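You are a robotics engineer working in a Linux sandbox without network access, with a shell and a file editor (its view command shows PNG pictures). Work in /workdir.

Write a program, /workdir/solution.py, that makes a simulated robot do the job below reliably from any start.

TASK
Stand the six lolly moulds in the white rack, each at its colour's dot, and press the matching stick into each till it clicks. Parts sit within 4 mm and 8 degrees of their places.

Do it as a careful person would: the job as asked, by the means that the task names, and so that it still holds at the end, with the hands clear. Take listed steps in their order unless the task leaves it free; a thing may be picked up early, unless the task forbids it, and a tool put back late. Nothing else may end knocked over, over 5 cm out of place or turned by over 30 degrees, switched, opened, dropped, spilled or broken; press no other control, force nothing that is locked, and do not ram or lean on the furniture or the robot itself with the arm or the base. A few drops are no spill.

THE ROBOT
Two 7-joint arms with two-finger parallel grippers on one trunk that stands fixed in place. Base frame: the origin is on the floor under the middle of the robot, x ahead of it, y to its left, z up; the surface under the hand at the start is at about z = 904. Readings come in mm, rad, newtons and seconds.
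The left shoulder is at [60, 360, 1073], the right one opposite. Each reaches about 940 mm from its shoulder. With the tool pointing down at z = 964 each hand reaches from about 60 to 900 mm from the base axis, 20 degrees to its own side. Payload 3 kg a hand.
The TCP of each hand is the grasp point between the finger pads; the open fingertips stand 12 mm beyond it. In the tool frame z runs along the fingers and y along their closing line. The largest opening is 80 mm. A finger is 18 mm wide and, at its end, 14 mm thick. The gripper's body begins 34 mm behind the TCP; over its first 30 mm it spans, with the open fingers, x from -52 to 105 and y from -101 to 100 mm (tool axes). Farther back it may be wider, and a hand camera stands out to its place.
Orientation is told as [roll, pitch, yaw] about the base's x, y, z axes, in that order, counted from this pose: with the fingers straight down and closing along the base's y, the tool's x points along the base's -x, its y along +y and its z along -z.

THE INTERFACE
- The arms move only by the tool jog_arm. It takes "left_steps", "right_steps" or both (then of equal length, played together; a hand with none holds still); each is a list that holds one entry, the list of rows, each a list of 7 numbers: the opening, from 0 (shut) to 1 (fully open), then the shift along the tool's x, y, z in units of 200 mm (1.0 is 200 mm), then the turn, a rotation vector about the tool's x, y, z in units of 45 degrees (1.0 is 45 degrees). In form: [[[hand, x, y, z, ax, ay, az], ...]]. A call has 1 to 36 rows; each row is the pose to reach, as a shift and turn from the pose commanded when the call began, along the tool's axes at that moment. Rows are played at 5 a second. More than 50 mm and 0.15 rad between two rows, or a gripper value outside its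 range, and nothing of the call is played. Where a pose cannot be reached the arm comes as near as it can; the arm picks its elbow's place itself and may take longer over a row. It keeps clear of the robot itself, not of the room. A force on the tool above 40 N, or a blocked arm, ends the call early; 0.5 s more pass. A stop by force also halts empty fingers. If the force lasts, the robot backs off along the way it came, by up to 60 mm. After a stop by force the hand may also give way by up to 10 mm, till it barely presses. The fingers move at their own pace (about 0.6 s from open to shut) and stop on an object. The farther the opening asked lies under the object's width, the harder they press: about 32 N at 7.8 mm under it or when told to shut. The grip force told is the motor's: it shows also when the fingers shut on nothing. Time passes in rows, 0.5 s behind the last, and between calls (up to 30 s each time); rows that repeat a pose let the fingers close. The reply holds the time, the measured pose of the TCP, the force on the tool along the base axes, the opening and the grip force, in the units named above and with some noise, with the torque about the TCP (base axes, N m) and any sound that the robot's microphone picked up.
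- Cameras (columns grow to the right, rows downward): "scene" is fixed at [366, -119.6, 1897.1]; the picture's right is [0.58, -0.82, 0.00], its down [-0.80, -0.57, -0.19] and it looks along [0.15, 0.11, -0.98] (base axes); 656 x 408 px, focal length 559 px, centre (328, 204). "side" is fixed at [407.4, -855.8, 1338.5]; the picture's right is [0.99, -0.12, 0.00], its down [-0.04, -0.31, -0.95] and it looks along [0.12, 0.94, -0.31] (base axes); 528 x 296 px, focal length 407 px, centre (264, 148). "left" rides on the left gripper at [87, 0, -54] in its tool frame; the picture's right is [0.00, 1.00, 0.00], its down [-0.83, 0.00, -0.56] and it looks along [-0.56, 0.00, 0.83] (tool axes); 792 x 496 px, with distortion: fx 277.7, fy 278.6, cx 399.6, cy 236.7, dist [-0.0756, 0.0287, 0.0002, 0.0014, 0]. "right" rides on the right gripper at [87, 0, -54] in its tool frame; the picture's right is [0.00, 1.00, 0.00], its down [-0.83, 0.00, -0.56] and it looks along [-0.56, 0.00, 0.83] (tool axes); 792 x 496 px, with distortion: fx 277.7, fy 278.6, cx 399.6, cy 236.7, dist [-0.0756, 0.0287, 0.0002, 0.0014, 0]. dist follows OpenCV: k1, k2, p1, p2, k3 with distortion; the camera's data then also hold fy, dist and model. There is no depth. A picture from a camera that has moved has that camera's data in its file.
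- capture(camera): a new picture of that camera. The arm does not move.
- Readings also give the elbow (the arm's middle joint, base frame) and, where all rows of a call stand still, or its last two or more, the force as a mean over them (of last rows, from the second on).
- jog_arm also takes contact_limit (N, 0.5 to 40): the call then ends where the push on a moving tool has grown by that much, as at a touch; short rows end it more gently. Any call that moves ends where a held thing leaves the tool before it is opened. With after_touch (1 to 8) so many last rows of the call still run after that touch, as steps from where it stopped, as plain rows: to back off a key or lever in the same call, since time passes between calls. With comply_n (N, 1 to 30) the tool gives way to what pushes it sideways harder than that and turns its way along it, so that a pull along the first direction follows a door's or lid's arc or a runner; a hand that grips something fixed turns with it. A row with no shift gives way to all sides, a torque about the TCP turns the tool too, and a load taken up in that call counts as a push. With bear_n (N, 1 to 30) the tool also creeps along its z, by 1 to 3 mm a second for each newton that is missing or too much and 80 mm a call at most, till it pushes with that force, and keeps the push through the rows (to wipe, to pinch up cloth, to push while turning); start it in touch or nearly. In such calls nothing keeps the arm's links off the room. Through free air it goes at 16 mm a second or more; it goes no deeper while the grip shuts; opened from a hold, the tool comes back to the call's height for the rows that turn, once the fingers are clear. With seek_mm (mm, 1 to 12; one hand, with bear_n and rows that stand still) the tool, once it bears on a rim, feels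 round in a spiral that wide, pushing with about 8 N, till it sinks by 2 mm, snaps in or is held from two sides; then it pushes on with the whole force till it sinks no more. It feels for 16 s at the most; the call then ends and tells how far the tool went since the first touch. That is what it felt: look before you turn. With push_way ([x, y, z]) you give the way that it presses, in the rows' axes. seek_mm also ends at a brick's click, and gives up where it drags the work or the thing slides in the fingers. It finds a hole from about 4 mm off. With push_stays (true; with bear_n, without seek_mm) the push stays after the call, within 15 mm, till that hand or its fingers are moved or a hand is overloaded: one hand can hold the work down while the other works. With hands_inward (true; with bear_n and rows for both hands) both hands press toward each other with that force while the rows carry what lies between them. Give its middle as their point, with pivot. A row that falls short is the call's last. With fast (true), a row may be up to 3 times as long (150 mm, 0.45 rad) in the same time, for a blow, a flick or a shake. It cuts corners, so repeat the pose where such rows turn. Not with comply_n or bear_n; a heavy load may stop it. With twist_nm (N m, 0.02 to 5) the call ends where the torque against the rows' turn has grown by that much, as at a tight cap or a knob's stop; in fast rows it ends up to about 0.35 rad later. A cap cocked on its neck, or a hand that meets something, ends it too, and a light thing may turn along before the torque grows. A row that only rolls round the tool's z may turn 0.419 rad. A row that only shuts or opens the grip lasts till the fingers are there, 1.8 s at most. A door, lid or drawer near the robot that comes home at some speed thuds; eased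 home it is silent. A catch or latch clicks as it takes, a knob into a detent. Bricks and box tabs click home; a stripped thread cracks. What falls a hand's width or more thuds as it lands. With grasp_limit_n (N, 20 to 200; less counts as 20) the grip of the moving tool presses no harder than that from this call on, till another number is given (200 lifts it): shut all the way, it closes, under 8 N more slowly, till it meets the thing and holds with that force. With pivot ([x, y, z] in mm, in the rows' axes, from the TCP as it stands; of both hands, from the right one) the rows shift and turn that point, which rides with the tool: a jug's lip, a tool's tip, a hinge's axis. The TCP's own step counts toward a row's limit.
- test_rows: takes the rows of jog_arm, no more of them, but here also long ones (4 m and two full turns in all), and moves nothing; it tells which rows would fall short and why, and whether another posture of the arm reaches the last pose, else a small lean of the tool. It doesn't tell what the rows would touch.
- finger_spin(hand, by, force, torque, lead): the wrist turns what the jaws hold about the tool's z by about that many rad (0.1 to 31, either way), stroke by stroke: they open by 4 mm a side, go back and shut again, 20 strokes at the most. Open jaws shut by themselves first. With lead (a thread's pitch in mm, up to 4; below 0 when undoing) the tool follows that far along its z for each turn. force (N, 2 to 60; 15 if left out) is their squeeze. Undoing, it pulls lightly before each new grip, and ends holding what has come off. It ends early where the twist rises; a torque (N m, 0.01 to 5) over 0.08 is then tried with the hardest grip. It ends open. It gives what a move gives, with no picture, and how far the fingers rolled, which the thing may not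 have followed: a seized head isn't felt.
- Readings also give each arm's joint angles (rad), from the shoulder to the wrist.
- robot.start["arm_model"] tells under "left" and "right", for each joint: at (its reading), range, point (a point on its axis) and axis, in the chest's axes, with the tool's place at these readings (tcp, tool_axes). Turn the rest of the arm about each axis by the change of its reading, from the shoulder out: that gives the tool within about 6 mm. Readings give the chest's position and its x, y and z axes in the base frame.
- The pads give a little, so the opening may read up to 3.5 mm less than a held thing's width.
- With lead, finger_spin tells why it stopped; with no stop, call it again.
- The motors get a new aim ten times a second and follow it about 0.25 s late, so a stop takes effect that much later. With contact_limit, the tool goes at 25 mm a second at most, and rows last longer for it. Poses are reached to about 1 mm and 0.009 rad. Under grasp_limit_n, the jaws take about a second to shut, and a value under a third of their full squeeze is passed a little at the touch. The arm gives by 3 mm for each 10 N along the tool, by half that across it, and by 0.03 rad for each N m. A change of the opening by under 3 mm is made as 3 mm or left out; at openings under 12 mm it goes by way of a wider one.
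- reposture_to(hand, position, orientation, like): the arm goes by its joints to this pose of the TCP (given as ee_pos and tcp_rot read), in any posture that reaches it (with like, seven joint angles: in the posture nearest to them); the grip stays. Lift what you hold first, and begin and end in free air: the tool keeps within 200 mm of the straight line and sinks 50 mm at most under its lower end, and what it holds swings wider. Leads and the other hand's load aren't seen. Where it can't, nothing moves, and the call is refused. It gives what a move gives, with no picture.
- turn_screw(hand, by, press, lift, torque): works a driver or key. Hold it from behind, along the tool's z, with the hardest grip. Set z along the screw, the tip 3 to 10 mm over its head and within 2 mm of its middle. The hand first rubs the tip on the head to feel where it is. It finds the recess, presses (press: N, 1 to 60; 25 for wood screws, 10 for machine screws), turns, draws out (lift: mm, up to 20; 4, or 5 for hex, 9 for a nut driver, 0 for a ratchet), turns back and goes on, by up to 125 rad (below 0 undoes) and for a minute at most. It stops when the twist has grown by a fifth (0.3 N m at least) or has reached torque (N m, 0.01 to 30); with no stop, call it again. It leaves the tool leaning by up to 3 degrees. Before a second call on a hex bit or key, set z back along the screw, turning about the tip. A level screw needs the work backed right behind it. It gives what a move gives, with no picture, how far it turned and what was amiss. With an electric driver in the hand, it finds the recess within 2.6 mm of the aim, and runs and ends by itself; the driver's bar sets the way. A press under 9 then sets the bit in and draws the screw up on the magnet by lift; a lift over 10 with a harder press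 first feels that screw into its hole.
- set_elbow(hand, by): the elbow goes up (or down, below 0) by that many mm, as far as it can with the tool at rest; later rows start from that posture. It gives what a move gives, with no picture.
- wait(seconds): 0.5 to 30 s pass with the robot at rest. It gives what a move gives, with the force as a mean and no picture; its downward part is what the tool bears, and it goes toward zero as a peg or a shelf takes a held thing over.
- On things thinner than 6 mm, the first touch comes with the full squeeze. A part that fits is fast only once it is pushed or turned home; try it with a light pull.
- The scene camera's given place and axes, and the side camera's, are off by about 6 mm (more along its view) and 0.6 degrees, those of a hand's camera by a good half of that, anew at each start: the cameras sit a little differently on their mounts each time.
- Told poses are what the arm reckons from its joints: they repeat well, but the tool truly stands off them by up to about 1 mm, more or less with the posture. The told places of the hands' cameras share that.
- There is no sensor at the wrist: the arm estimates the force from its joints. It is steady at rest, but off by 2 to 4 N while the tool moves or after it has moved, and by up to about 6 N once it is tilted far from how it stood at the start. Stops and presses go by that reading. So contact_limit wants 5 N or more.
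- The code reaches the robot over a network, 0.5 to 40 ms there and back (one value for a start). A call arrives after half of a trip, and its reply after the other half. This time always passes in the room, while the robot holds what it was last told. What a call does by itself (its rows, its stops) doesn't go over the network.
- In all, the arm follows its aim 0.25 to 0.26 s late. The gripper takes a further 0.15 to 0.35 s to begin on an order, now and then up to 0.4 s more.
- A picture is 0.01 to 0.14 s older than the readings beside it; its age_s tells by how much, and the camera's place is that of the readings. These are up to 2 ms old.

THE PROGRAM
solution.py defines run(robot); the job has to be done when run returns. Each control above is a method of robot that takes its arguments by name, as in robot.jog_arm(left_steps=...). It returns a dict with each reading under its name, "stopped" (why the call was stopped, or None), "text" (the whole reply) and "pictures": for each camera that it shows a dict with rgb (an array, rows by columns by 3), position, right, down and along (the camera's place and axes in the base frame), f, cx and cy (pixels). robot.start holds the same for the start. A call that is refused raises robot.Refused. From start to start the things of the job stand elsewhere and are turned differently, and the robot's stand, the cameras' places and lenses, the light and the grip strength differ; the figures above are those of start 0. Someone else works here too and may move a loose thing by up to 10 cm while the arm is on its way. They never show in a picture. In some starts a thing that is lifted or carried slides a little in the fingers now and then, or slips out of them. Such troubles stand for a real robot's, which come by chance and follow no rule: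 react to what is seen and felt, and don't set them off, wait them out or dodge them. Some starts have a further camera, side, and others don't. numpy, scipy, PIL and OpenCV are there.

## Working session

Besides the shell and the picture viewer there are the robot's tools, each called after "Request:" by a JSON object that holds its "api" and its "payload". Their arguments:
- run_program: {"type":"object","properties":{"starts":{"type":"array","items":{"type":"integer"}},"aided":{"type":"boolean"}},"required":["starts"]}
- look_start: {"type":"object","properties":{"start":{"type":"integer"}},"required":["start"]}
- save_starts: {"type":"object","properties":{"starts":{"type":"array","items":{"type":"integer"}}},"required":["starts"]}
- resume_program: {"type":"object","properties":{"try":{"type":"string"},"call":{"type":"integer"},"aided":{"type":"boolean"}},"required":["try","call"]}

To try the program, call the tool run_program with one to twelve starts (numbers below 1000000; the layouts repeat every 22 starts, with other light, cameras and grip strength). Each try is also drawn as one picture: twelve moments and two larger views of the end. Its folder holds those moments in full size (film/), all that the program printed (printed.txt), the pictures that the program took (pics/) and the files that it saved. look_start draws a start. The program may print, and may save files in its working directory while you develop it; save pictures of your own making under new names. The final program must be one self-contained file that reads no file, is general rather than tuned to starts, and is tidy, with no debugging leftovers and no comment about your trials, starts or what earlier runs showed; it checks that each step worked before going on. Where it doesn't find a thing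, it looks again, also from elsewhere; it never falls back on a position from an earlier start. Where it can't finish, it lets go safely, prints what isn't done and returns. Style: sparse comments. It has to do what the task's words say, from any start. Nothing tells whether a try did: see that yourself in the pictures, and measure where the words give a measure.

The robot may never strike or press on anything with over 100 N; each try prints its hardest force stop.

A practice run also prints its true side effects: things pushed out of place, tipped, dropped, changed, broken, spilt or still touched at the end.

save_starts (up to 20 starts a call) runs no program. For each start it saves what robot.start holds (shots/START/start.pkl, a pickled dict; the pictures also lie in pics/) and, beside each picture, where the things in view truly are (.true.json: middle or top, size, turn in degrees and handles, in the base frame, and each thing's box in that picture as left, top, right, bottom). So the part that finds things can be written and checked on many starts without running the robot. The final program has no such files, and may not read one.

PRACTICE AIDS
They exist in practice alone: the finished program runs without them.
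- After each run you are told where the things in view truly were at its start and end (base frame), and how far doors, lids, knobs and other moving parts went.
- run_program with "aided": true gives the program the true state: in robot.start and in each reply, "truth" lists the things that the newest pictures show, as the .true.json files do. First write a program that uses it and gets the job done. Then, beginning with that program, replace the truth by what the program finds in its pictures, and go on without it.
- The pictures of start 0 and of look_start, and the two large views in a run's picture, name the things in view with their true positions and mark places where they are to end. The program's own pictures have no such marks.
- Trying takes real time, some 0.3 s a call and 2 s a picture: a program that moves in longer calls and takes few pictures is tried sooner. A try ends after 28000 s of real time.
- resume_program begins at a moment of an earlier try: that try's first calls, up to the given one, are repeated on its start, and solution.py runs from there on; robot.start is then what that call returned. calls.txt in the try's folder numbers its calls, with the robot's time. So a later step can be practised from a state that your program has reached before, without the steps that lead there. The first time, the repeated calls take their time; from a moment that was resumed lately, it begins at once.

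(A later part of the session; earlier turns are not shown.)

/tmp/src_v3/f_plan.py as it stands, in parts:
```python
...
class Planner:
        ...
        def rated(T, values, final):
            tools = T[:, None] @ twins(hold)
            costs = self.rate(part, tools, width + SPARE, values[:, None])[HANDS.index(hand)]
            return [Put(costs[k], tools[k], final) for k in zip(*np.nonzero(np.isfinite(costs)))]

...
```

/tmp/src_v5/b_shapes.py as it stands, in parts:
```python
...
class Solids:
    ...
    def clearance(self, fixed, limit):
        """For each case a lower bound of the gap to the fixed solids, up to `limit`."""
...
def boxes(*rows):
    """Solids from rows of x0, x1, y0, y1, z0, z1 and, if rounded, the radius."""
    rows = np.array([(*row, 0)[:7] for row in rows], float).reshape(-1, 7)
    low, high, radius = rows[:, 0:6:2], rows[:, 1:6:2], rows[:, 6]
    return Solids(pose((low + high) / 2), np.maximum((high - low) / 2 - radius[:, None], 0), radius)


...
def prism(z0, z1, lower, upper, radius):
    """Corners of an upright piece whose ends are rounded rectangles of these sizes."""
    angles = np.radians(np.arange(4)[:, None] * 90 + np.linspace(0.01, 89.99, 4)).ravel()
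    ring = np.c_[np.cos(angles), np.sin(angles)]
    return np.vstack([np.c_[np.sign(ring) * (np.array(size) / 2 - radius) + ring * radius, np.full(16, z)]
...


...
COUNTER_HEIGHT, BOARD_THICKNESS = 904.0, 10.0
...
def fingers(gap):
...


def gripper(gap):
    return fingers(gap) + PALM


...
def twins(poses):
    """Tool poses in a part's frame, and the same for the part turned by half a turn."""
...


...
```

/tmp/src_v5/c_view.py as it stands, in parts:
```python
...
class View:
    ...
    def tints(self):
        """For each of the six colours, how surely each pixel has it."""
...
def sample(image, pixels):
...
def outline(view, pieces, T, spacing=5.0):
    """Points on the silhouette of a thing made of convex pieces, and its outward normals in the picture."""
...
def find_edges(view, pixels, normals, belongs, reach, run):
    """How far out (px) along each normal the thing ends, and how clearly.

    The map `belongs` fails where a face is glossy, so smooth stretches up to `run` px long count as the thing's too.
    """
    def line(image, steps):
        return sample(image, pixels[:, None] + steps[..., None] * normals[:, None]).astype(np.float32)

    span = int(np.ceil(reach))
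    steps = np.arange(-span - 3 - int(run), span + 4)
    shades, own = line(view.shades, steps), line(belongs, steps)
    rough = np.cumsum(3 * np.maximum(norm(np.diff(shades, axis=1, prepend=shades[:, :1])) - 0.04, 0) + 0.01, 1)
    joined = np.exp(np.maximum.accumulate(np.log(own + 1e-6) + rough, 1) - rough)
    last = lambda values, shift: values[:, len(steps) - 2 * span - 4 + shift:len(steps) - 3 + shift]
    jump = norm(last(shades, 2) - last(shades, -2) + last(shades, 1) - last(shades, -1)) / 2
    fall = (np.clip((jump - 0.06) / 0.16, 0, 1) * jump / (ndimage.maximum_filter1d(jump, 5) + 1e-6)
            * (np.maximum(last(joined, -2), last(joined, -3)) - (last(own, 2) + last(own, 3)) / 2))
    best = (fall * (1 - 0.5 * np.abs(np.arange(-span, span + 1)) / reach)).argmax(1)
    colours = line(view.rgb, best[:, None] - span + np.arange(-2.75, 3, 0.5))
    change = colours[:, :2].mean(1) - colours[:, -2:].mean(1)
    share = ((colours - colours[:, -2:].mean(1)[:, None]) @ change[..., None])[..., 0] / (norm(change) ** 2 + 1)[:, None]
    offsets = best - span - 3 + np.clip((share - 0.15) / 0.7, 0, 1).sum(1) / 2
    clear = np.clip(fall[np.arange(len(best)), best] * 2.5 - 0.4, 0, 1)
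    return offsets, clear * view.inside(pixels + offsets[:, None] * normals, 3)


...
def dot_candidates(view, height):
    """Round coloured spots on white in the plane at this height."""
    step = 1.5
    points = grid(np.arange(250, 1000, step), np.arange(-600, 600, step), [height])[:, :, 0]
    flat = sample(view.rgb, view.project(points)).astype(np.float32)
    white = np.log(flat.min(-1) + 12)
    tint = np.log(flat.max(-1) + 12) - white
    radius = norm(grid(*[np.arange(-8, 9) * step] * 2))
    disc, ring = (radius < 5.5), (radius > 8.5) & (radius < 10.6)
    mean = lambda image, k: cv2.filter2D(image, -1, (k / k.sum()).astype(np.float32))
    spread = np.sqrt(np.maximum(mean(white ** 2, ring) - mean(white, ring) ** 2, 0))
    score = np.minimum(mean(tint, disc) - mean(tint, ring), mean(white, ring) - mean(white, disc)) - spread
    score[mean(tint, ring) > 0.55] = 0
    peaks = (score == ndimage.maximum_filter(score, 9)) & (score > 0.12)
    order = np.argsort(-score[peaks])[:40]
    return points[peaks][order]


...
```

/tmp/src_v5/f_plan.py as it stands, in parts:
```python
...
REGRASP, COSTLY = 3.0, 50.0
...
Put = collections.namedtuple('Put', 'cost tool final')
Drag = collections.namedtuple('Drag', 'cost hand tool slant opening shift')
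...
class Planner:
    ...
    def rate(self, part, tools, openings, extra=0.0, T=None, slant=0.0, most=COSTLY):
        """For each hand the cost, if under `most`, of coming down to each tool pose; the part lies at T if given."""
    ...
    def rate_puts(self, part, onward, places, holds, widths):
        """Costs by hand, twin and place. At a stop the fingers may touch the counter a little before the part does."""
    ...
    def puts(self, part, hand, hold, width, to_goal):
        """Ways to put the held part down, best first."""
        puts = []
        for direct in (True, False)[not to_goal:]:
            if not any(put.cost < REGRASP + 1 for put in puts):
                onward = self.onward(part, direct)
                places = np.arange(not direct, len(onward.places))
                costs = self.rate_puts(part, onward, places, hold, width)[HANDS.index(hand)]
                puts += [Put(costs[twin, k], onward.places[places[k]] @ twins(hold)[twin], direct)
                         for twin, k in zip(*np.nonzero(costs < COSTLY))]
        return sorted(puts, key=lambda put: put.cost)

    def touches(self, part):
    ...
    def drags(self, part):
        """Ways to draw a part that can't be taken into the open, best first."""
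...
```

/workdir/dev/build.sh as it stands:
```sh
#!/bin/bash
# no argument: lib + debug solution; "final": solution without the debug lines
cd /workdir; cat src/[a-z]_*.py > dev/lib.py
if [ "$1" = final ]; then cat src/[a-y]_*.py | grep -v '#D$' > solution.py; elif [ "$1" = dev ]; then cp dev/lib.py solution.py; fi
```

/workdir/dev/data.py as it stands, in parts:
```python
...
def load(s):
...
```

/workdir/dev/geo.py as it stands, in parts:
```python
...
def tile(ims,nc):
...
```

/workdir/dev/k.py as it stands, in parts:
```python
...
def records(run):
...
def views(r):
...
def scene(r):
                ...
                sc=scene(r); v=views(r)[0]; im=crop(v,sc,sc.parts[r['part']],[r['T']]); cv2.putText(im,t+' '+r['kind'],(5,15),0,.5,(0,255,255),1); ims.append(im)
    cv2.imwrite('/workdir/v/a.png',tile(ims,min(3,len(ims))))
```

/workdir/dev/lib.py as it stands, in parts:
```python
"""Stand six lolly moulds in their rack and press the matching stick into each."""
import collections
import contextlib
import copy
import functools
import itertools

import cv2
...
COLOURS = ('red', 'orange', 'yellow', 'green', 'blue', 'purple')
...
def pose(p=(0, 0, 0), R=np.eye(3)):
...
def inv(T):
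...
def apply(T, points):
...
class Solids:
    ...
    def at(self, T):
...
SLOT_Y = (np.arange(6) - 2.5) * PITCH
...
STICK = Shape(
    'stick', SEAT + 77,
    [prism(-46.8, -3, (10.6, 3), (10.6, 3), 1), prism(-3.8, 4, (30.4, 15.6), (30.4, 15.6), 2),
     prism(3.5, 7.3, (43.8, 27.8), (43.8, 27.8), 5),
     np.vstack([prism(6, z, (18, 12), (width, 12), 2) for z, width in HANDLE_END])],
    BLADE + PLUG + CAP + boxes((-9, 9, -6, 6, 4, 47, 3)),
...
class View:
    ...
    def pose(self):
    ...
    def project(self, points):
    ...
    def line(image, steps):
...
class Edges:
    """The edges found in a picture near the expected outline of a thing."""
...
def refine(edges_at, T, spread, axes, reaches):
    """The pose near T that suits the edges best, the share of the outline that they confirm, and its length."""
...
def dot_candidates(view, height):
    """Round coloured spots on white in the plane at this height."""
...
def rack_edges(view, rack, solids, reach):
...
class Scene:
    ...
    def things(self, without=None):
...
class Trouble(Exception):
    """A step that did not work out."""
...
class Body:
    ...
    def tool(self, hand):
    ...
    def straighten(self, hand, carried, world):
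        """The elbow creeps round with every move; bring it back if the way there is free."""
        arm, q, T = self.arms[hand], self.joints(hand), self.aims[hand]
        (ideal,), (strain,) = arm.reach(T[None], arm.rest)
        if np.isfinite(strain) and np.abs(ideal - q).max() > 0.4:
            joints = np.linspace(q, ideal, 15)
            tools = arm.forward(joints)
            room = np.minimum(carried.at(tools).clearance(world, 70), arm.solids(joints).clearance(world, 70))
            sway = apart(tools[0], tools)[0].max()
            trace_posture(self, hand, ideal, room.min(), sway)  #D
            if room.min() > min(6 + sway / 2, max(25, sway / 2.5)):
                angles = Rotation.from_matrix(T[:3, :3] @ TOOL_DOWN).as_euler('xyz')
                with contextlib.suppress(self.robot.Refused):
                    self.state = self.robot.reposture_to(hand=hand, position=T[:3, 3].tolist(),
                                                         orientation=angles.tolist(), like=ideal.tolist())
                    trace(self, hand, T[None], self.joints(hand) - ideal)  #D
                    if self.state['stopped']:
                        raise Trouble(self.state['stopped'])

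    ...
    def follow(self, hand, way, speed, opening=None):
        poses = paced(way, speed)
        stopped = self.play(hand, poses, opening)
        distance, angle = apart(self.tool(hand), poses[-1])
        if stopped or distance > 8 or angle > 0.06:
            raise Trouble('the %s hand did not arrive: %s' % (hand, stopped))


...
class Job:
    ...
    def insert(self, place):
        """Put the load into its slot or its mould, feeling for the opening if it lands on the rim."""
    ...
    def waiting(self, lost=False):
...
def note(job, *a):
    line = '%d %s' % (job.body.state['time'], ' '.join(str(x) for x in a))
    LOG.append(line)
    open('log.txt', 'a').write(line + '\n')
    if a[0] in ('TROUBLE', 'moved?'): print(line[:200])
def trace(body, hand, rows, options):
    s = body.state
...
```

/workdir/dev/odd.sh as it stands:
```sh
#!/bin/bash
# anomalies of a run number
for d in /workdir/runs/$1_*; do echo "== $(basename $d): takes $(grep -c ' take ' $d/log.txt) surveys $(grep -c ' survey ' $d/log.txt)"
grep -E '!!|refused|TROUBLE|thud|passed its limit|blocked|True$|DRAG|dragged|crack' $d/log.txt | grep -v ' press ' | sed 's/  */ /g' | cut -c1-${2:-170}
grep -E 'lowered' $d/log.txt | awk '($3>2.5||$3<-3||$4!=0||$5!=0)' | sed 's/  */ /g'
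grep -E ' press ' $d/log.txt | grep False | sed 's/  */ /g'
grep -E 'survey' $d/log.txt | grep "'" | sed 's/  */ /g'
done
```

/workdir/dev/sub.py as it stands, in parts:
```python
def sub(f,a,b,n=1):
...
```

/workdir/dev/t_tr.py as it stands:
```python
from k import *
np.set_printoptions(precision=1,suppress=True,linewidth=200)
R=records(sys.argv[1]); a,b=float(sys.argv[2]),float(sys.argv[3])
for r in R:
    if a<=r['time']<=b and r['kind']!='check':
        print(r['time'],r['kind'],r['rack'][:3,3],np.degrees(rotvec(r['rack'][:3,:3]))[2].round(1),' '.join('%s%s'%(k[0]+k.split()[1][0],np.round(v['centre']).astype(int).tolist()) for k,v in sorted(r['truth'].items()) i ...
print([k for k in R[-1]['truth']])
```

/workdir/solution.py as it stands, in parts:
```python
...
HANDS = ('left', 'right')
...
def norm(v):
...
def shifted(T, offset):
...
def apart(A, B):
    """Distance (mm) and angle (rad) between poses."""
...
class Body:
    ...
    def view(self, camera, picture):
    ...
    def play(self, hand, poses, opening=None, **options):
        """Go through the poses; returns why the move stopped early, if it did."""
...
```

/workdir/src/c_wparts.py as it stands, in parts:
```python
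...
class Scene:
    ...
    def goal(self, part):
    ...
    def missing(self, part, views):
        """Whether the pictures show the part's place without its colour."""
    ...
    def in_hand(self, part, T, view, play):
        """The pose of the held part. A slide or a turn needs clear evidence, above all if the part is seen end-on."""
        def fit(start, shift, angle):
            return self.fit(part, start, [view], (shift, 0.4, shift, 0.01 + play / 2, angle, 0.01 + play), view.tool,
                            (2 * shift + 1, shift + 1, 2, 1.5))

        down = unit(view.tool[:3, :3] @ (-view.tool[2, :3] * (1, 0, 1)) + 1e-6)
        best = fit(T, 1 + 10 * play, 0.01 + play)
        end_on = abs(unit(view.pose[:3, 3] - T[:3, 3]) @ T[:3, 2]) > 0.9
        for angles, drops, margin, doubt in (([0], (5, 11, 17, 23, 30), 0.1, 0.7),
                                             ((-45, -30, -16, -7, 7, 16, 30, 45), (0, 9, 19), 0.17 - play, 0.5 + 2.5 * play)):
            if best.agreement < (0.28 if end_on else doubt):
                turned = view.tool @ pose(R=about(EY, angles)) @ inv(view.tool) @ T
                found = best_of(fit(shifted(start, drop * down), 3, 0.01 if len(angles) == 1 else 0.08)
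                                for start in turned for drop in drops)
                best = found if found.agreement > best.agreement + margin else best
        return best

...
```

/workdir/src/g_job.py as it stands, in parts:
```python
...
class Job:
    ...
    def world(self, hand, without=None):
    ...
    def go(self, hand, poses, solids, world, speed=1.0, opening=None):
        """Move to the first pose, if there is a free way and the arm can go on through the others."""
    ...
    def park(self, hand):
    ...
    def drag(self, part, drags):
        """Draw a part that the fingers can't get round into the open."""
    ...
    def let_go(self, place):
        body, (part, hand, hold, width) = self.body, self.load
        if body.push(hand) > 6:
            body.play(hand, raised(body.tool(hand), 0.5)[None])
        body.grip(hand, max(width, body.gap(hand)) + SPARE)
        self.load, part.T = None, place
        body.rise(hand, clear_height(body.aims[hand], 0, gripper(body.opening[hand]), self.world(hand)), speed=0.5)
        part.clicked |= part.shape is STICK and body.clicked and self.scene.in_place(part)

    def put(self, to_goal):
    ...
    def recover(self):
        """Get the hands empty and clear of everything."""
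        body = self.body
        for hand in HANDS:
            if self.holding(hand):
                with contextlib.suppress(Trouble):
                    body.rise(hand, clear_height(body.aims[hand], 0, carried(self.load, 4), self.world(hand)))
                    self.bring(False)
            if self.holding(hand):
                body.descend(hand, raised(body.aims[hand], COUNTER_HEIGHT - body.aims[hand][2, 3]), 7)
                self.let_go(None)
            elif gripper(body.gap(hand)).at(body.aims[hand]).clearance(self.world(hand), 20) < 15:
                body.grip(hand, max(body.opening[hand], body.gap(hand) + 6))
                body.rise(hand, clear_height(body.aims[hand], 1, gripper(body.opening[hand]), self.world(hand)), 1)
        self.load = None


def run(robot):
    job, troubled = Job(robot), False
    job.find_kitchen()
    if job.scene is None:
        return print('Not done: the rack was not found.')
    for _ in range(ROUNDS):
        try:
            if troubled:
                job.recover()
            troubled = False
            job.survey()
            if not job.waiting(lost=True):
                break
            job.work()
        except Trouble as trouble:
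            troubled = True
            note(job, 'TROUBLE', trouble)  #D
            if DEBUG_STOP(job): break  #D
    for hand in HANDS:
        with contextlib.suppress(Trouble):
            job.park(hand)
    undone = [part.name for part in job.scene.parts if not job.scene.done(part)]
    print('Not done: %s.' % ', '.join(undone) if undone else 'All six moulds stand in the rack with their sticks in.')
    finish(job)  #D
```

```bash
cd /workdir && bash dev/odd.sh 027; bash dev/build.sh final && awk 'length>120 {print FILENAME": "FNR": "length}' solution.py; wc solution.py; python -m pyflakes solution.py 2>&1 | head; python - <<'E'
import ast,re,collections
src=open('/workdir/solution.py').read(); t=ast.parse(src)
names=[n.name for n in ast.walk(t) if isinstance(n,(ast.FunctionDef,ast.ClassDef))]+[x.id for n in t.body if isinstance(n,ast.Assign) for tg in n.targets for x in ast.walk(tg) if isinstance(x,ast.Name)]
for n in names:
    if len(re.findall(r'\b'+n+r'\b',src))<2: print('unused',n)
attrs=collections.Counter(n.attr for n in ast.walk(t) if isinstance(n,ast.Attribute) and isinstance(n.ctx,ast.Load))
for n in ast.walk(t):
    if isinstance(n,ast.Attribute) and isinstance(n.ctx,ast.Store) and not attrs[n.attr]: print('attr never read',n.attr)
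for f in ast.walk(t):
    if isinstance(f,ast.FunctionDef):
        st={x.id for x in ast.walk(f) if isinstance(x,ast.Name) and isinstance(x.ctx,ast.Store)}|{a.arg for a in f.args.args}
        ld={x.id for x in ast.walk(f) if isinstance(x,ast.Name) and isinstance(x.ctx,ast.Load)}
        if st-ld-{'_','self'}: print(f.name,st-ld-{'_','self'})
E
```

```text
== 027_start10: takes 15 surveys 3
63 TROUBLE the green mould is not where it was
== 027_start16: takes 20 surveys 3
69 TROUBLE the yellow stick has moved
643 refused inf 0.0
== 027_start8: takes 15 surveys 3
64 TROUBLE the blue mould is not where it was
== 027_start9: takes 18 surveys 3
66 TROUBLE the red stick is not where it was
405 refused inf 0.0
416 put goal cost 1.7 tilt 75 yaw -180 [655.3 32.3 998.2] True
620 press 5.6 [-1.7, -2.0, 16.9] False
622 press -0.9 [-1.7, -2.9, 25.0] False
solution.py: 288: 121
solution.py: 448: 121
solution.py: 461: 125
solution.py: 766: 121
solution.py: 804: 126
solution.py: 1334: 122
solution.py: 1353: 132
solution.py: 1408: 130
solution.py: 1416: 122
solution.py: 1435: 129
solution.py: 1466: 128
solution.py: 1524: 124
 1730 10676 88725 solution.py
python3.13: No module named pyflakes
unused __add__
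let_go {'hold'}
```

```bash
cd /workdir && awk '($1+0>=605 && $1+0<=632) || ($1=="." && $2+0>=605 && $2+0<=632)' runs/027_start9/log.txt | cut -c1-220; awk 'length>120 {print FNR": "$0}' solution.py
```

```text
      . 607.1 r n6 [402. 141. 921.] e[-0.2  0.5  0.4] F[-0.4 -1.9 -1.3] g29.9  
      . 608.3 r n1 [402. 141. 921.] e[-0.1  0.5  0.3] F[-0.7 -1.8 -1.1] g17.9  
608   gap 17.9
      . 609.8 r n5 [410. 148. 956.] e[-0.6  0.6 -0.6] F[-0.2 -0.8 -1.1] g17.9  
609   hand 0.45 37 [ 0.  -0.   0.5  0.   0.1 -0. ]
      . 614.9 r n22 [ 648.   84. 1102.] e[ 0.8  0.4 -0.6] F[ 0.3 -1.7 -0.6] g17.9  
614   put goal cost 2.5 tilt 75 yaw 180 [655.5  83.7 998.2] False
614   hand 0.52 23 [-0.7 -0.  -0.8 -0.   0.1  0. ]
      . 617.8 r n8 [ 650.   84. 1051.] e[-1.   0.6 -0.5] F[-1.1 -1.2 -0.5] g17.9  
      . 620.1 r n9 [ 650.   84. 1022.] e[-0.7  0.9  9.6] F[-1.7 -2.  16.9] g17.9  
620   press 5.6 [-1.7, -2.0, 16.9] False
      . 622.0 r n7 [ 650.   84. 1010.] e[-0.5  1.2 15.1] F[-1.7 -2.9 25. ] g17.4  
622   press -0.9 [-1.7, -2.9, 25.0] False
      . 622.7 r n1 [ 649.   85. 1025.] e[-1.6  0.1  0.1] F[-0.4 -0.9  2.7] g17.4  
      . 623.8 r n1 [ 649.   85. 1025.] e[-1.7  0.2  0. ] F[-0.8 -0.7  1. ] g30.4  
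      . 625.4 r n5 [ 649.   85. 1078.] e[-1.2 -0.1 -0.8] F[-1.  -3.2 -1.4] g30.4  snap
      . 631.5 r n28 [ 330. -430. 1194.] e[-3.7  2.2  0.5] F[ 1.   0.4 -1.7] g79.8  
288:     [np.vstack([prism(-39.8, -38.6, (30.4, 14.6), (32.9, 17.1), 3), prism(-38.6, 39.7, (32.9, 17.1), (38.7, 22.7), 3)])],
448:     share = ((colours - colours[:, -2:].mean(1)[:, None]) @ change[..., None])[..., 0] / (norm(change) ** 2 + 1)[:, None]
461:         self.slopes = ((view.project(points[:, None] + 0.01 * np.eye(3)) - pixels[:, None]) * normals[:, None]).sum(-1) * 100
766:                 eye, lines = view.pose[:3, 3], [(*outline(view, part.shape.pieces, now, 4), view.tints[part.colour], 16)]
804:                                              ((-45, -30, -16, -7, 7, 16, 30, 45), (0, 9, 19), 0.17 - play, 0.5 + 2.5 * play)):
1334:             extra = np.where(np.abs(fingers(0).at(tools).clearance(part.solids(), 5)) < 1.5, 0.1 * norm(x[:, :3]), np.inf)
1353:                 drags.append(Drag(costs[hand, i] + taking + 0.03 * norm(shift) + 2 * depth, HANDS[hand], tools[i], 1.0, 0.0, shift))
1408:         if apart(self.body.tool(hand), home)[0] > 20 and not self.go(hand, home[None], gripper(80), self.world(hand), opening=80):
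1416:         crowd = boxes((420, 1000, -900, 900, 0, COUNTER_HEIGHT + 225), (620, 1000, -900, 900, COUNTER_HEIGHT + 500, 3000))
1435:             if any(self.go(hand, goal[None], gripper(80), world, opening=80) for goal in goals[(strain < 0.8) & (room > 8)][:2]):
1466:             if neighbour is not part and neighbour.T is not None and not neighbour.doubted and scene.missing(neighbour, [view]):
1524:             if body.play(hand, shifted(tool, np.linspace(0, drag.shift / steps, 9)), bear_n=6, push_way=list(-tool[2, :3])):
```

```bash
cd /workdir/dev && python t_tr.py 027_start9 400 700 mould | cut -c1-200 | tail -22; grep -A1 '^614   hand' ../runs/027_start9/log.txt; python - <<'E'
from k import *
for r in records('027_start9'):
    if 590<r['time']<700 and r['kind']!='check': print(int(r['time']),r['kind'],r['rack'][:3,3].round(1),r['truth']['rack'],r['truth']['orange stick'])
E
```

```text
405.4 hand [655.3   5.3 914.2] 0.1 bm[653, -75, 961] gm[653, -21, 961] om[654, 87, 961] pm[652, -129, 961] rm[655, 140, 961] ym[655, 34, 961]
416.7 hand [655.3   5.3 914.2] 0.1 bm[653, -75, 961] gm[653, -21, 961] om[654, 87, 961] pm[652, -129, 961] rm[655, 140, 961] ym[655, 34, 961]
446.2 hover [653.2   4.5 914.2] -0.4 bm[653, -75, 961] gm[653, -21, 961] om[654, 88, 961] pm[651, -129, 961] rm[655, 140, 961] ym[654, 34, 961]
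451.7 hand [653.2   4.5 914.2] -0.4 bm[653, -75, 961] gm[653, -21, 961] om[654, 88, 961] pm[651, -129, 961] rm[655, 140, 961] ym[654, 34, 961]
461.2 hand [653.2   4.5 914.2] -0.4 bm[653, -75, 961] gm[653, -21, 961] om[654, 88, 961] pm[651, -129, 961] rm[655, 140, 961] ym[654, 34, 961]
479.7 hover [653.2   4.5 914.2] -0.4 bm[653, -75, 961] gm[653, -21, 961] om[654, 88, 961] pm[651, -129, 961] rm[655, 140, 961] ym[654, 34, 961]
485.6 hand [653.2   4.5 914.2] -0.4 bm[653, -75, 961] gm[653, -21, 961] om[654, 88, 961] pm[651, -129, 961] rm[655, 140, 961] ym[654, 34, 961]
492.7 hand [653.2   4.5 914.2] -0.4 bm[653, -75, 961] gm[653, -21, 961] om[654, 88, 961] pm[651, -129, 961] rm[655, 140, 961] ym[654, 34, 961]
519.0 hover [653.3   5.1 914.2] -0.4 bm[653, -75, 961] gm[653, -21, 961] om[654, 88, 961] pm[651, -129, 961] rm[655, 140, 961] ym[654, 34, 961]
525.2 hand [653.3   5.1 914.2] -0.4 bm[653, -75, 961] gm[653, -21, 961] om[654, 88, 961] pm[651, -129, 961] rm[655, 140, 961] ym[654, 34, 961]
534.5 hand [653.3   5.1 914.2] -0.4 bm[653, -75, 961] gm[653, -21, 961] om[654, 88, 961] pm[651, -129, 961] rm[655, 140, 961] ym[654, 34, 961]
547.6 hover [653.3   5.1 914.2] -0.4 bm[653, -75, 961] gm[653, -21, 961] om[654, 88, 961] pm[651, -129, 961] rm[655, 140, 961] ym[654, 34, 961]
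552.5 hand [653.3   5.1 914.2] -0.4 bm[653, -75, 961] gm[653, -21, 961] om[654, 88, 961] pm[651, -129, 961] rm[655, 140, 961] ym[654, 34, 961]
561.9 hand [653.3   5.1 914.2] -0.4 bm[653, -75, 961] gm[653, -21, 961] om[654, 88, 961] pm[651, -129, 961] rm[655, 140, 961] ym[654, 34, 961]
579.8 hover [655.    2.7 914.2] -0.4 bm[653, -75, 961] gm[653, -21, 961] om[654, 87, 961] pm[651, -129, 961] rm[655, 141, 961] ym[654, 34, 961]
586.1 hand [655.    2.7 914.2] -0.4 bm[653, -75, 961] gm[653, -21, 961] om[654, 87, 961] pm[651, -129, 961] rm[655, 141, 961] ym[654, 34, 961]
593.8 hand [655.    2.7 914.2] -0.4 bm[653, -75, 961] gm[653, -21, 961] om[654, 87, 961] pm[651, -129, 961] rm[655, 141, 961] ym[654, 34, 961]
604.9 hover [655.    2.7 914.2] -0.4 bm[653, -75, 961] gm[653, -21, 961] om[654, 87, 961] pm[651, -129, 961] rm[655, 141, 961] ym[654, 34, 961]
609.8 hand [655.    2.7 914.2] -0.4 bm[653, -75, 961] gm[653, -21, 961] om[654, 87, 961] pm[651, -129, 961] rm[655, 141, 961] ym[654, 34, 961]
614.9 hand [655.    2.7 914.2] -0.4 bm[653, -75, 961] gm[653, -21, 961] om[654, 87, 961] pm[651, -129, 961] rm[655, 141, 961] ym[654, 34, 961]
661.6 survey [654.1   5.3 914.2] -0.4 bm[653, -75, 961] gm[653, -21, 961] om[654, 88, 961] pm[652, -129, 961] rm[655, 141, 961] ym[654, 34, 961]
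['red mould', 'orange mould', 'yellow mould', 'green mould', 'blue mould', 'purple mould', 'red stick', 'orange stick', 'yellow stick', 'green stick', 'blue stick', 'purple stick', 'toaster lever', 't
614   hand 0.52 23 [-0.7 -0.  -0.8 -0.   0.1  0. ]
        true err [ 0.7 -0.5  0.6] tilt 0/1
593 hand [655.    2.7 914.2] {'name': 'lolly rack', 'centre': [654.0, 6.0, 940.0], 'size': [336.0, 72.0, 52.0], 'yaw': -90.0, 'tilt': 0, 'foot_top_z': [914.0, 966.0]} {'name': 'orange lolly stick', 'centre': [378.0, 124.0, 954.0], 'size': [44.0, 28.0, 94.0], 'yaw': 129.0, 'tilt': 103, 'foot_top_z': [929.0, 978.0]}
604 hover [655.    2.7 914.2] {'name': 'lolly rack', 'centre': [654.0, 6.0, 940.0], 'size': [336.0, 72.0, 52.0], 'yaw': -90.0, 'tilt': 0, 'foot_top_z': [914.0, 966.0]} {'name': 'orange lolly stick', 'centre': [380.0, 124.0, 919.0], 'size': [44.0, 28.0, 94.0], 'yaw': 130.0, 'tilt': 102, 'foot_top_z': [896.0, 942.0]}
609 hand [655.    2.7 914.2] {'name': 'lolly rack', 'centre': [654.0, 6.0, 940.0], 'size': [336.0, 72.0, 52.0], 'yaw': -90.0, 'tilt': 0, 'foot_top_z': [914.0, 966.0]} {'name': 'orange lolly stick', 'centre': [388.0, 131.0, 954.0], 'size': [44.0, 28.0, 94.0], 'yaw': 130.0, 'tilt': 101, 'foot_top_z': [930.0, 977.0]}
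614 hand [655.    2.7 914.2] {'name': 'lolly rack', 'centre': [654.0, 6.0, 940.0], 'size': [336.0, 72.0, 52.0], 'yaw': -90.0, 'tilt': 0, 'foot_top_z': [914.0, 966.0]} {'name': 'orange lolly stick', 'centre': [656.0, 84.0, 1074.0], 'size': [44.0, 28.0, 94.0], 'yaw': 90.0, 'tilt': 1, 'foot_top_z': [1027.0, 1121.0]}
661 survey [654.1   5.3 914.2] {'name': 'lolly rack', 'centre': [654.0, 6.0, 940.0], 'size': [336.0, 72.0, 52.0], 'yaw': -90.0, 'tilt': 0, 'foot_top_z': [914.0, 966.0]} {'name': 'orange lolly stick', 'centre': [655.0, 87.0, 999.0], 'size': [44.0, 28.0, 94.0], 'yaw': 92.0, 'tilt': 3, 'foot_top_z': [951.0, 1047.0]}
```

```bash
cd /workdir/dev && cat > t_ins.py <<'E'
from k import *
ims=[]
for a in sys.argv[1:]:
    run,ts=a.split(':'); R=records(run)
    for t in ts.split(','):
        for r in R:
            if int(r['time'])==int(t) and r['kind'] in('hand','hover'):
                sc=scene(r); v=views(r)[0]; im=np.ascontiguousarray(v.rgb[...,::-1])
                solids=sc.things()+sc.parts[r['part']].shape.solids.at(r['T'])
                for e in rack_edges(v,sc.rack,solids,3):
                    for q in v.project(e.points): cv2.circle(im,tuple(np.round(q).astype(int)),1,(0,0,255),-1)
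                cv2.putText(im,run[-2:]+' '+t+' '+r['kind'],(5,15),0,.5,(0,255,255),1); ims.append(im)
cv2.imwrite('/workdir/v/a.png',tile(ims,2))
E
python t_ins.py 027_start9:579,614,561,416
```

```text
(no output)
```

View /workdir/v/a.png

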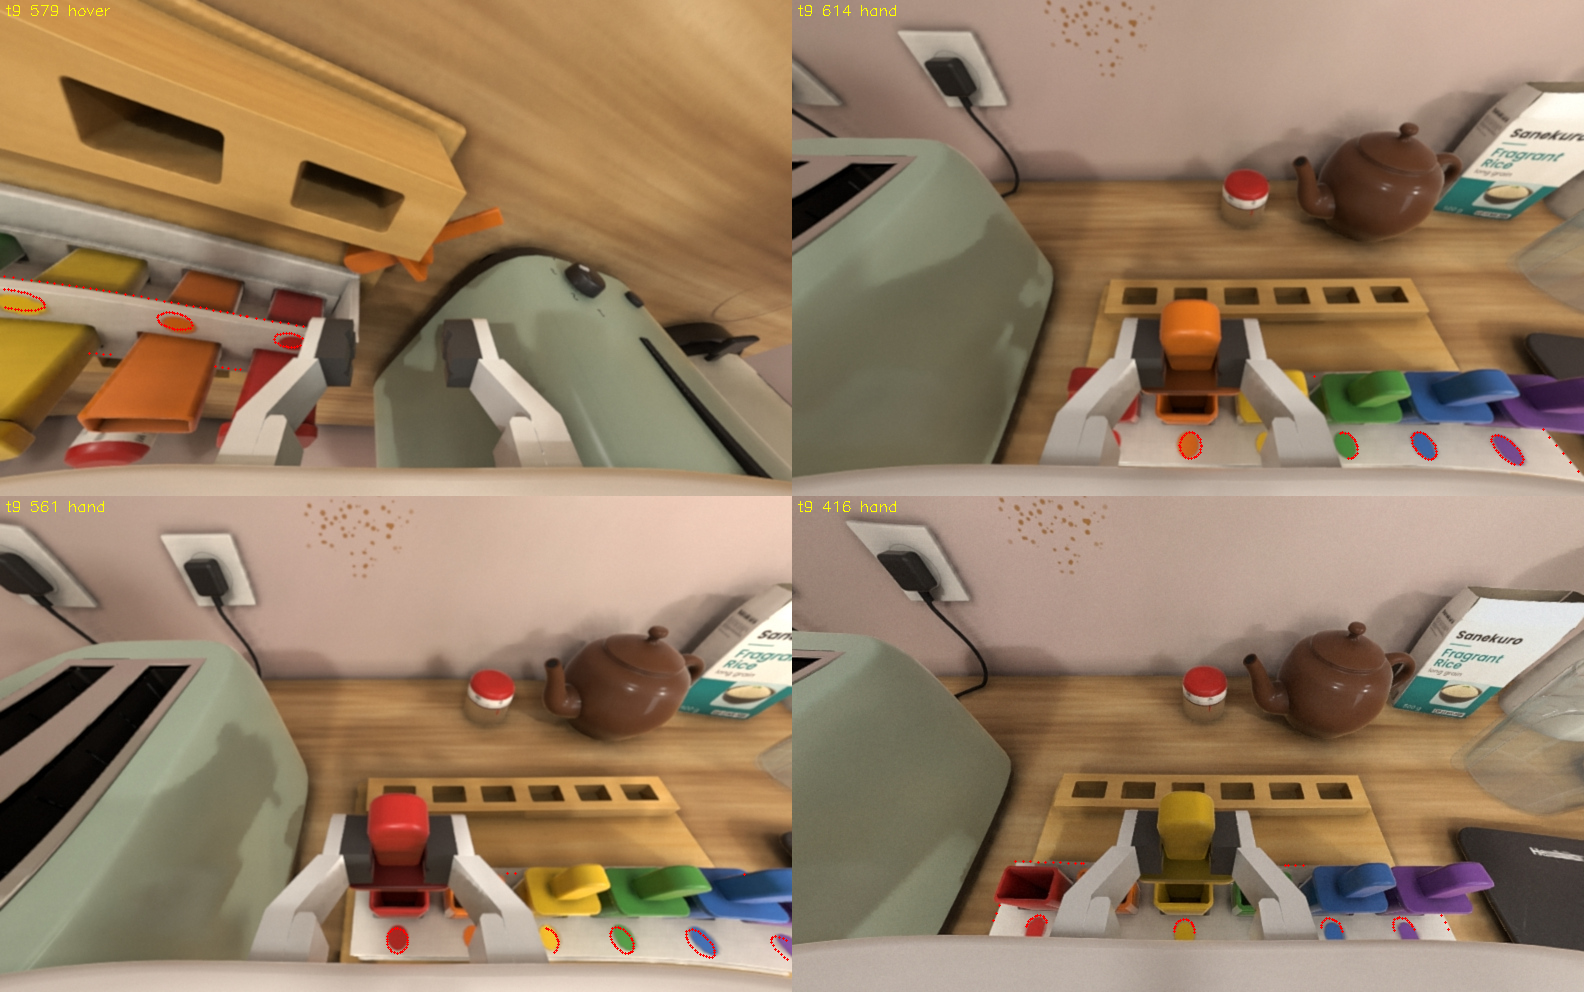

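```bash
cd /workdir/dev && cat > t_rack4.py <<'E'
from k import *
np.set_printoptions(precision=1,suppress=True,linewidth=200)
rows=[]
for run in sys.argv[1:]:
    R=records(run); last=None
    for r in R:
        if r['kind']=='survey': last=r
        if r['kind']!='hand': continue
        T=r['T']; loc=apply(inv(r['rack']),T[:3,3])
        if abs(loc[0])>15 or abs(loc[1])>150 or T[2,2]<0.97: continue
        sc=scene(r); v=views(r)[0]; part=sc.parts[r['part']]; solids=sc.things()+part.shape.solids.at(T)
        start=last['rack']; reaches=(5,3,1.5,1)
        fit=refine(lambda T,reach:rack_edges(v,T,solids,reach),start,(5,5,.01,1e-4,1e-4,5/200),start,reaches)
        tool_err=T[:3,3]-r['truth'][part.name]['centre']
        slot=(0,SLOT_Y[sc.slots[part.colour]],47)
        # where the mould of this colour truly stands (now or at the end)
        m=r['truth'][COLOURS[part.colour]+' mould']['centre'] if part.shape is STICK else None
        if m is None:
            nxt=[q for q in R if q['time']>r['time']+8 and q['kind']!='check']
            m=nxt[0]['truth'][COLOURS[part.colour]+' mould']['centre']
            if abs(m[2]-961)>2: continue
        rows.append(dict(run=run,t=r['time'],stick=part.shape is STICK,hand=v.name,tilt=np.degrees(np.arccos(-v.tool[2,2])),ag=fit.agreement,seen=fit.seen,
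            survey=(apply(start,slot)-m-tool_err)[:2],fit=(apply(fit.T,slot)-m-tool_err)[:2],prev=(apply(r['rack'],slot)-m-tool_err)[:2],tool=tool_err[:2],eye=apply(inv(start),v.pose[:3,3])))
pickle.dump(rows,open('/tmp/insrows_%s.pkl'%sys.argv[1],'wb'))
E
export OMP_NUM_THREADS=1; (python t_rack4.py $(ls ../runs | grep -E '^02[267]_' | grep -v start27) &  python t_rack4.py $(ls ../runs | grep -E '^02[34]_' | grep -v start57); wait); python - <<'E'
import pickle,glob,numpy as np
np.set_printoptions(precision=1,suppress=True,linewidth=200)
rows=[x for f in glob.glob('/tmp/insrows_*.pkl') for x in pickle.load(open(f,'rb'))]
for st in (0,1):
  for lo,hi in ((0,40),(40,90)):
    S=[x for x in rows if x['stick']==st and lo<=x['tilt']<hi]
    if not S: continue
    print('stick' if st else 'mould',lo,hi,len(S),'usable',sum(x['ag']>.4 and x['seen']>40 for x in S))
    for k in ('survey','prev','fit','tool'):
        E=np.array([x[k] for x in S]); print('   ',k,'mean',E.mean(0),'rms',np.sqrt((E**2).mean(0)),'max',np.abs(E).max(0))
for x in rows:
    if x['run']=='027_start9' and x['stick']: print(x)
E
```

```text
mould 0 40 150 usable 150
    survey mean [-0.2 -0.1] rms [0.9 0.9] max [3.9 2.5]
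    prev mean [-0.3 -0.2] rms [1.7 1. ] max [7.9 3.2]
    fit mean [-0.  -0.2] rms [0.7 0.8] max [3.8 2.2]
    tool mean [-0.   0.2] rms [0.6 1. ] max [1.8 3.4]
mould 40 90 6 usable 2
    survey mean [0.5 0.4] rms [1.1 0.5] max [1.7 1. ]
    prev mean [0.3 0. ] rms [1.  0.5] max [1.6 0.7]
    fit mean [0.8 0.5] rms [1.1 0.7] max [1.7 1.3]
    tool mean [-0.2  0.2] rms [0.5 0.7] max [0.9 0.9]
stick 0 40 96 usable 96
    survey mean [-0.5 -0. ] rms [1.3 1.3] max [5.1 3. ]
    prev mean [-0.  -0.1] rms [0.9 1. ] max [2.3 2.4]
    fit mean [-0.  -0.3] rms [0.7 0.9] max [1.8 2.1]
    tool mean [0.2 0.4] rms [0.6 0.9] max [1.5 2.9]
stick 40 90 61 usable 60
    survey mean [-0.4  0.4] rms [1.4 1.2] max [3.3 3.9]
    prev mean [-0.4  0. ] rms [1.8 1.1] max [8.2 2.8]
    fit mean [-0.1 -0.3] rms [1.2 1. ] max [2.8 2.7]
    tool mean [ 0.2 -0.1] rms [1.  0.8] max [2.9 2.2]
{'run': '027_start9', 't': 353.8, 'stick': True, 'hand': 'right', 'tilt': np.float64(0.09671165844931096), 'ag': np.float64(0.7440328580976576), 'seen': 136, 'survey': array([-0.6, -2. ]), 'fit': array([ 0.1, -1.5]), 'prev': array([ 0.8, -1. ]), 'tool': array([1.2, 0.3]), 'eye': array([   1.3, -166.7,  250.7])}
{'run': '027_start9', 't': 373.3, 'stick': True, 'hand': 'right', 'tilt': np.float64(0.23687286385670714), 'ag': np.float64(0.631209629250127), 'seen': 79, 'survey': array([ 0.3, -1.7]), 'fit': array([ 1. , -0.7]), 'prev': array([ 2.1, -0.6]), 'tool': array([0.4, 0. ]), 'eye': array([   0.4, -221.1,  251.7])}
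{'run': '027_start9', 't': 416.7, 'stick': True, 'hand': 'left', 'tilt': np.float64(74.07592293695703), 'ag': np.float64(0.569738447179452), 'seen': 66, 'survey': array([-1.1, -2.2]), 'fit': array([-1.9, -2. ]), 'prev': array([-0.1, -1.2]), 'tool': array([ 0.3, -0.5]), 'eye': array([-36.8,  25.8, 292.2])}
{'run': '027_start9', 't': 492.7, 'stick': True, 'hand': 'left', 'tilt': np.float64(74.88147811922497), 'ag': np.float64(0.5915418427288109), 'seen': 76, 'survey': array([ 1.5, -2.1]), 'fit': array([ 0.2, -1.3]), 'prev': array([ 0.1, -1.9]), 'tool': array([-0. ,  0.4]), 'eye': array([-42.1, -27.3, 292.6])}
{'run': '027_start9', 't': 561.9, 'stick': True, 'hand': 'right', 'tilt': np.float64(75.05189310193381), 'ag': np.float64(0.6244481291607653), 'seen': 110, 'survey': array([-3.2, -0.1]), 'fit': array([-1.1, -1.7]), 'prev': array([-2.9,  0.7]), 'tool': array([ 2.2, -0.6]), 'eye': array([-35.9, 135.4, 293. ])}
{'run': '027_start9', 't': 614.9, 'stick': True, 'hand': 'right', 'tilt': np.float64(74.9290891980631), 'ag': np.float64(0.6690525418570638), 'seen': 105, 'survey': array([-0.6, -1.2]), 'fit': array([ 1.3, -2.7]), 'prev': array([ 0.9, -2.8]), 'tool': array([ 0.7, -0.5]), 'eye': array([-33.5,  78.8, 285.5])}
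```

```bash
cd /workdir/dev && python - <<'E'
from sub import sub
sub('b_shapes.py','''    [np.vstack([prism(-39.8, -38.6, (30.4, 14.6), (32.9, 17.1), 3), prism(-38.6, 39.7, (32.9, 17.1), (38.7, 22.7), 3)])],
''','''    [np.vstack([prism(-39.8, -38.6, (30.4, 14.6), (32.9, 17.1), 3),
                prism(-38.6, 39.7, (32.9, 17.1), (38.7, 22.7), 3)])],
''')
sub('c_view.py','''    change = colours[:, :2].mean(1) - colours[:, -2:].mean(1)
    share = ((colours - colours[:, -2:].mean(1)[:, None]) @ change[..., None])[..., 0] / (norm(change) ** 2 + 1)[:, None]
''','''    colours -= colours[:, -2:].mean(1, keepdims=True)
    change = colours[:, :2].mean(1)
    share = (colours @ change[..., None])[..., 0] / (norm(change) ** 2 + 1)[:, None]
''')
sub('c_view.py','''        self.slopes = ((view.project(points[:, None] + 0.01 * np.eye(3)) - pixels[:, None]) * normals[:, None]).sum(-1) * 100
''','''        motion = (view.project(points[:, None] + 0.01 * np.eye(3)) - pixels[:, None]) / 0.01
        self.slopes = (motion * normals[:, None]).sum(-1)
''')
sub('c_view.py','''        return sample(image, pixels[:, None] + steps[..., None] * normals[:, None]).astype(np.float32)

''','''        return sample(image, pixels[:, None] + steps[..., None] * normals[:, None]).astype(np.float32)

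    def last(values, shift):
        return values[:, shift - 2 * span - 4:][:, :2 * span + 1]

''')
sub('c_view.py','''    last = lambda values, shift: values[:, len(steps) - 2 * span - 4 + shift:len(steps) - 3 + shift]
''','')
sub('c_view.py','''    step = 1.5
    points = grid''','''    def mean(image, area):
        return cv2.filter2D(image, -1, (area / area.sum()).astype(np.float32))

    step = 1.5
    points = grid''')
sub('c_view.py','''    mean = lambda image, k: cv2.filter2D(image, -1, (k / k.sum()).astype(np.float32))
''','')
sub('c_wparts.py','''                eye, lines = view.pose[:3, 3], [(*outline(view, part.shape.pieces, now, 4), view.tints[part.colour], 16)]
''','''                eye = view.pose[:3, 3]
                lines = [(*outline(view, part.shape.pieces, now, 4), view.tints[part.colour], 16)]
''')
sub('c_wparts.py','''        for angles, drops, margin, doubt in (([0], (5, 11, 17, 23, 30), 0.1, 0.7),
                                             ((-45, -30, -16, -7, 7, 16, 30, 45), (0, 9, 19), 0.17 - play, 0.5 + 2.5 * play)):
''','''        slides = [0], (5, 11, 17, 23, 30), 0.1, 0.7
        turns = (-45, -30, -16, -7, 7, 16, 30, 45), (0, 9, 19), 0.17 - play, 0.5 + 2.5 * play
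        for angles, drops, margin, doubt in (slides, turns):
''')
sub('f_plan.py','''            extra = np.where(np.abs(fingers(0).at(tools).clearance(part.solids(), 5)) < 1.5, 0.1 * norm(x[:, :3]), np.inf)
            costs = self.rate(part, tools, 0, extra, slant=1.0, most=1000)
''','''            touching = np.abs(fingers(0).at(tools).clearance(part.solids(), 5)) < 1.5
            costs = self.rate(part, tools, 0, np.where(touching, 0.1 * norm(x[:, :3]), np.inf), slant=1.0, most=1000)
''')
sub('f_plan.py','''                drags.append(Drag(costs[hand, i] + taking + 0.03 * norm(shift) + 2 * depth, HANDS[hand], tools[i], 1.0, 0.0, shift))
''','''                cost = costs[hand, i] + taking + 0.03 * norm(shift) + 2 * depth
                drags.append(Drag(cost, HANDS[hand], tools[i], 1.0, 0.0, shift))
''')
sub('f_plan.py','''        puts = []
        for direct in (True, False)[not to_goal:]:
            if not any(put.cost < REGRASP + 1 for put in puts):
                onward = self.onward(part, direct)
                places = np.arange(not direct, len(onward.places))
                costs = self.rate_puts(part, onward, places, hold, width)[HANDS.index(hand)]
                puts += [Put(costs[twin, k], onward.places[places[k]] @ twins(hold)[twin], direct)
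                         for twin, k in zip(*np.nonzero(costs < COSTLY))]
        return sorted(puts, key=lambda put: put.cost)
''','''        def rated(final):
            onward = self.onward(part, direct=final)
            places = np.arange(0 if final else 1, len(onward.places))
            costs = self.rate_puts(part, onward, places, hold, width)[HANDS.index(hand)]
            return [Put(costs[twin, k], onward.places[places[k]] @ twins(hold)[twin], final)
                    for twin, k in zip(*np.nonzero(costs < COSTLY))]

        puts = rated(final=True) if to_goal else []
        if not any(put.cost < REGRASP + 1 for put in puts):
            puts += rated(final=False)
        return sorted(puts, key=lambda put: put.cost)
''')
sub('g_job.py','''        if apart(self.body.tool(hand), home)[0] > 20 and not self.go(hand, home[None], gripper(80), self.world(hand), opening=80):
''','''        away = apart(self.body.tool(hand), home)[0] > 20
        if away and not self.go(hand, home[None], gripper(80), self.world(hand), opening=80):
''')
sub('g_job.py','''        crowd = boxes((420, 1000, -900, 900, 0, COUNTER_HEIGHT + 225), (620, 1000, -900, 900, COUNTER_HEIGHT + 500, 3000))
''','''        crowd = boxes((420, 1000, -900, 900, 0, COUNTER_HEIGHT + 225),
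                      (620, 1000, -900, 900, COUNTER_HEIGHT + 500, 3000))
''')
sub('g_job.py','''            if any(self.go(hand, goal[None], gripper(80), world, opening=80) for goal in goals[(strain < 0.8) & (room > 8)][:2]):
''','''            goals = goals[(strain < 0.8) & (room > 8)][:2]
            if any(self.go(hand, goal[None], gripper(80), world, opening=80) for goal in goals):
''')
sub('g_job.py','''            if neighbour is not part and neighbour.T is not None and not neighbour.doubted and scene.missing(neighbour, [view]):
''','''            if neighbour is part or neighbour.T is None or neighbour.doubted:
                continue
            if scene.missing(neighbour, [view]):
''')
sub('g_job.py','''            if body.play(hand, shifted(tool, np.linspace(0, drag.shift / steps, 9)), bear_n=6, push_way=list(-tool[2, :3])):
''','''            stroke = shifted(tool, np.linspace(0, drag.shift / steps, 9))
            if body.play(hand, stroke, bear_n=6, push_way=(-tool[2, :3]).tolist()):
''')
sub('g_job.py','''        body, (part, hand, hold, width) = self.body, self.load
        if body.push''','''        body, (part, hand, _, width) = self.body, self.load
        if body.push''')
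sub('g_job.py','''    for hand in HANDS:
        with contextlib.suppress(Trouble):
            job.park(hand)
''','''    if troubled:
        with contextlib.suppress(Trouble):
            job.recover()
    for hand in HANDS:
        with contextlib.suppress(Trouble):
            job.park(hand)
''')
E
cd .. && bash dev/build.sh final && awk 'length>120 {print FNR": "$0}' solution.py; sed -n '/^# -* the job/,$p' solution.py | sed -n '1,20p'; sed -n '/^def run/,$p' solution.py
```

```text
# ---------------------------------------------------------------- the job

SURVEY = np.array([(60, 148, 212, 0, 0, -1.57), (95, 90, 205, 0, 0, 0),
                   (-25, 105, 215, 0, 0, 0.95), (-190, 130, 250, 0, 0.3, 0)])
UNSEEN = boxes((-380, 260, -340, 340, 0, 150))
ROUNDS, TRIES = 40, 14
# Where a part's foot may be instead (mm across and along the fingers' closing line), likeliest first.
FEELS = ((0, 0), (-3.5, 0), (3.5, 0), (0, 2.5), (0, -2.5), (-7, 0), (7, 0))
Load = collections.namedtuple('Load', 'part hand hold width')


def other(hand):
    return HANDS[hand == 'left']


def carried(load, margin=0.0):
    return gripper(load.width) + load.part.shape.solids.at(inv(load.hold)).grown(margin)


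class Job:
def run(robot):
    job, troubled = Job(robot), False
    job.find_kitchen()
    if job.scene is None:
        return print('Not done: the rack was not found.')
    for _ in range(ROUNDS):
        try:
            if troubled:
                job.recover()
            troubled = False
            job.survey()
            if not job.waiting(lost=True):
                break
            job.work()
        except Trouble as trouble:
            troubled = True
    if troubled:
        with contextlib.suppress(Trouble):
            job.recover()
    for hand in HANDS:
        with contextlib.suppress(Trouble):
            job.park(hand)
    undone = [part.name for part in job.scene.parts if not job.scene.done(part)]
    print('Not done: %s.' % ', '.join(undone) if undone else 'All six moulds stand in the rack with their sticks in.')
```

```bash
cd /workdir/dev && cp lib.py /tmp/lib_mid.py && cat /tmp/src_v5/[a-y]_*.py > /tmp/lib_old.py && python - <<'E'
from sub import sub
sub('a_core.py','''"""Stand six lolly moulds in their rack and press the matching stick into each."""
''','''"""Stand six lolly moulds in their rack and press the matching stick into each.

The hand cameras survey the counter, and a model of each part is fitted to the pictures. A planner chooses
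holds, with stops on the free counter where a part needs a new one. Each step is checked by sight, touch or
sound; after any trouble the hands are emptied and the survey is repeated.
"""
''')
sub('g_job.py','''            if not job.waiting(lost=True):
                break
''','''            if not any(map(job.ready, job.waiting(lost=True))):
                break
''')
sub('g_job.py','''            troubled = True
            note(job, 'TROUBLE', trouble)  #D
''','''            troubled = True
            print('Looking again, since %s.' % trouble)
            note(job, 'TROUBLE', trouble)  #D
''')
sub('z_debug.py',"""    if a[0] in ('TROUBLE', 'moved?'): print(line[:200])
""","")
sub('e_motion.py','''                        raise Trouble(self.state['stopped'])''','''                        raise Trouble('the %s arm was stopped: %s' % (hand, self.state['stopped']))''')
sub('e_motion.py','''            raise Trouble('the %s hand did not arrive: %s' % (hand, stopped))''','''            raise Trouble('the %s hand did not arrive (%s)' % (hand, stopped or 'out of reach'))''')
E
sed -i "s/did not arrive (%s)' % (hand, stopped or 'out of reach')/did not arrive%s' % (hand, ': ' + stopped if stopped else '')/" ../src/e_motion.py; grep -n 'did not arrive' ../src/e_motion.py
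cd .. && bash dev/build.sh final && cd dev && OMP_NUM_THREADS=1 python - <<'E'
import sys; sys.path.insert(0,'/tmp')
from k import *
import lib, lib_old
r=[r for r in records('027_start9') if r['kind']=='survey'][0]
sc=scene(r); vs=views(r)
for p in sc.parts[::3]:
    v=vs[1]; pts,n=outline(v,p.shape.pieces,p.T,4)
    a=lib.Edges(v,pts,n,v.tints[p.colour],4,16); b=lib_old.Edges(v,pts,n,v.tints[p.colour],4,16)
    print(len(pts),np.abs(a.offsets-b.offsets).max(),np.abs(a.weights-b.weights).max(),np.abs(a.slopes-b.slopes).max())
print(np.abs(lib.dot_candidates(vs[1],966)-lib_old.dot_candidates(vs[1],966)).max())
E
grep -n "stopped" ../runs/026_start60/calls.txt | head -2; python - <<'E'
import pickle
s=pickle.load(open('/workdir/shots/0/start.pkl','rb')); print({k:type(v).__name__ for k,v in s.items()})
E
```

```text
177:            raise Trouble('the %s hand did not arrive%s' % (hand, ': ' + stopped if stopped else ''))
61 0.0 0.0 2.220446049250313e-16
75 0.0 0.0 2.220446049250313e-16
150 0.0 0.0 1.7763568394002505e-15
258 0.0 0.0 1.4210854715202004e-14
{'stopped': 'NoneType', 'text': 'str', 'time': 'float', 'left_ee_pos': 'list', 'left_tcp_rot': 'list', 'left_wrist_force': 'list', 'left_torque': 'list', 'left_finger_gap': 'float', 'left_finger_force': 'float', 'left_joint angles': 'list', 'left_elbow': 'list', 'right_ee_pos': 'list', 'right_tcp_rot': 'list', 'right_wrist_force': 'list', 'right_torque': 'list', 'right_finger_gap': 'float', 'right_finger_force': 'float', 'right_joint angles': 'list', 'right_elbow': 'list', 'chest position': 'list', 'chest axes': 'list', 'pictures': 'dict', 'arm_model': 'dict'}Traceback (most recent call last):
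  File "<stdin>", line 10, in <module>
    return umr_maximum(a, axis, None, out, keepdims, initial, where)
ValueError: zero-size array to reduction operation maximum which has no identity
```

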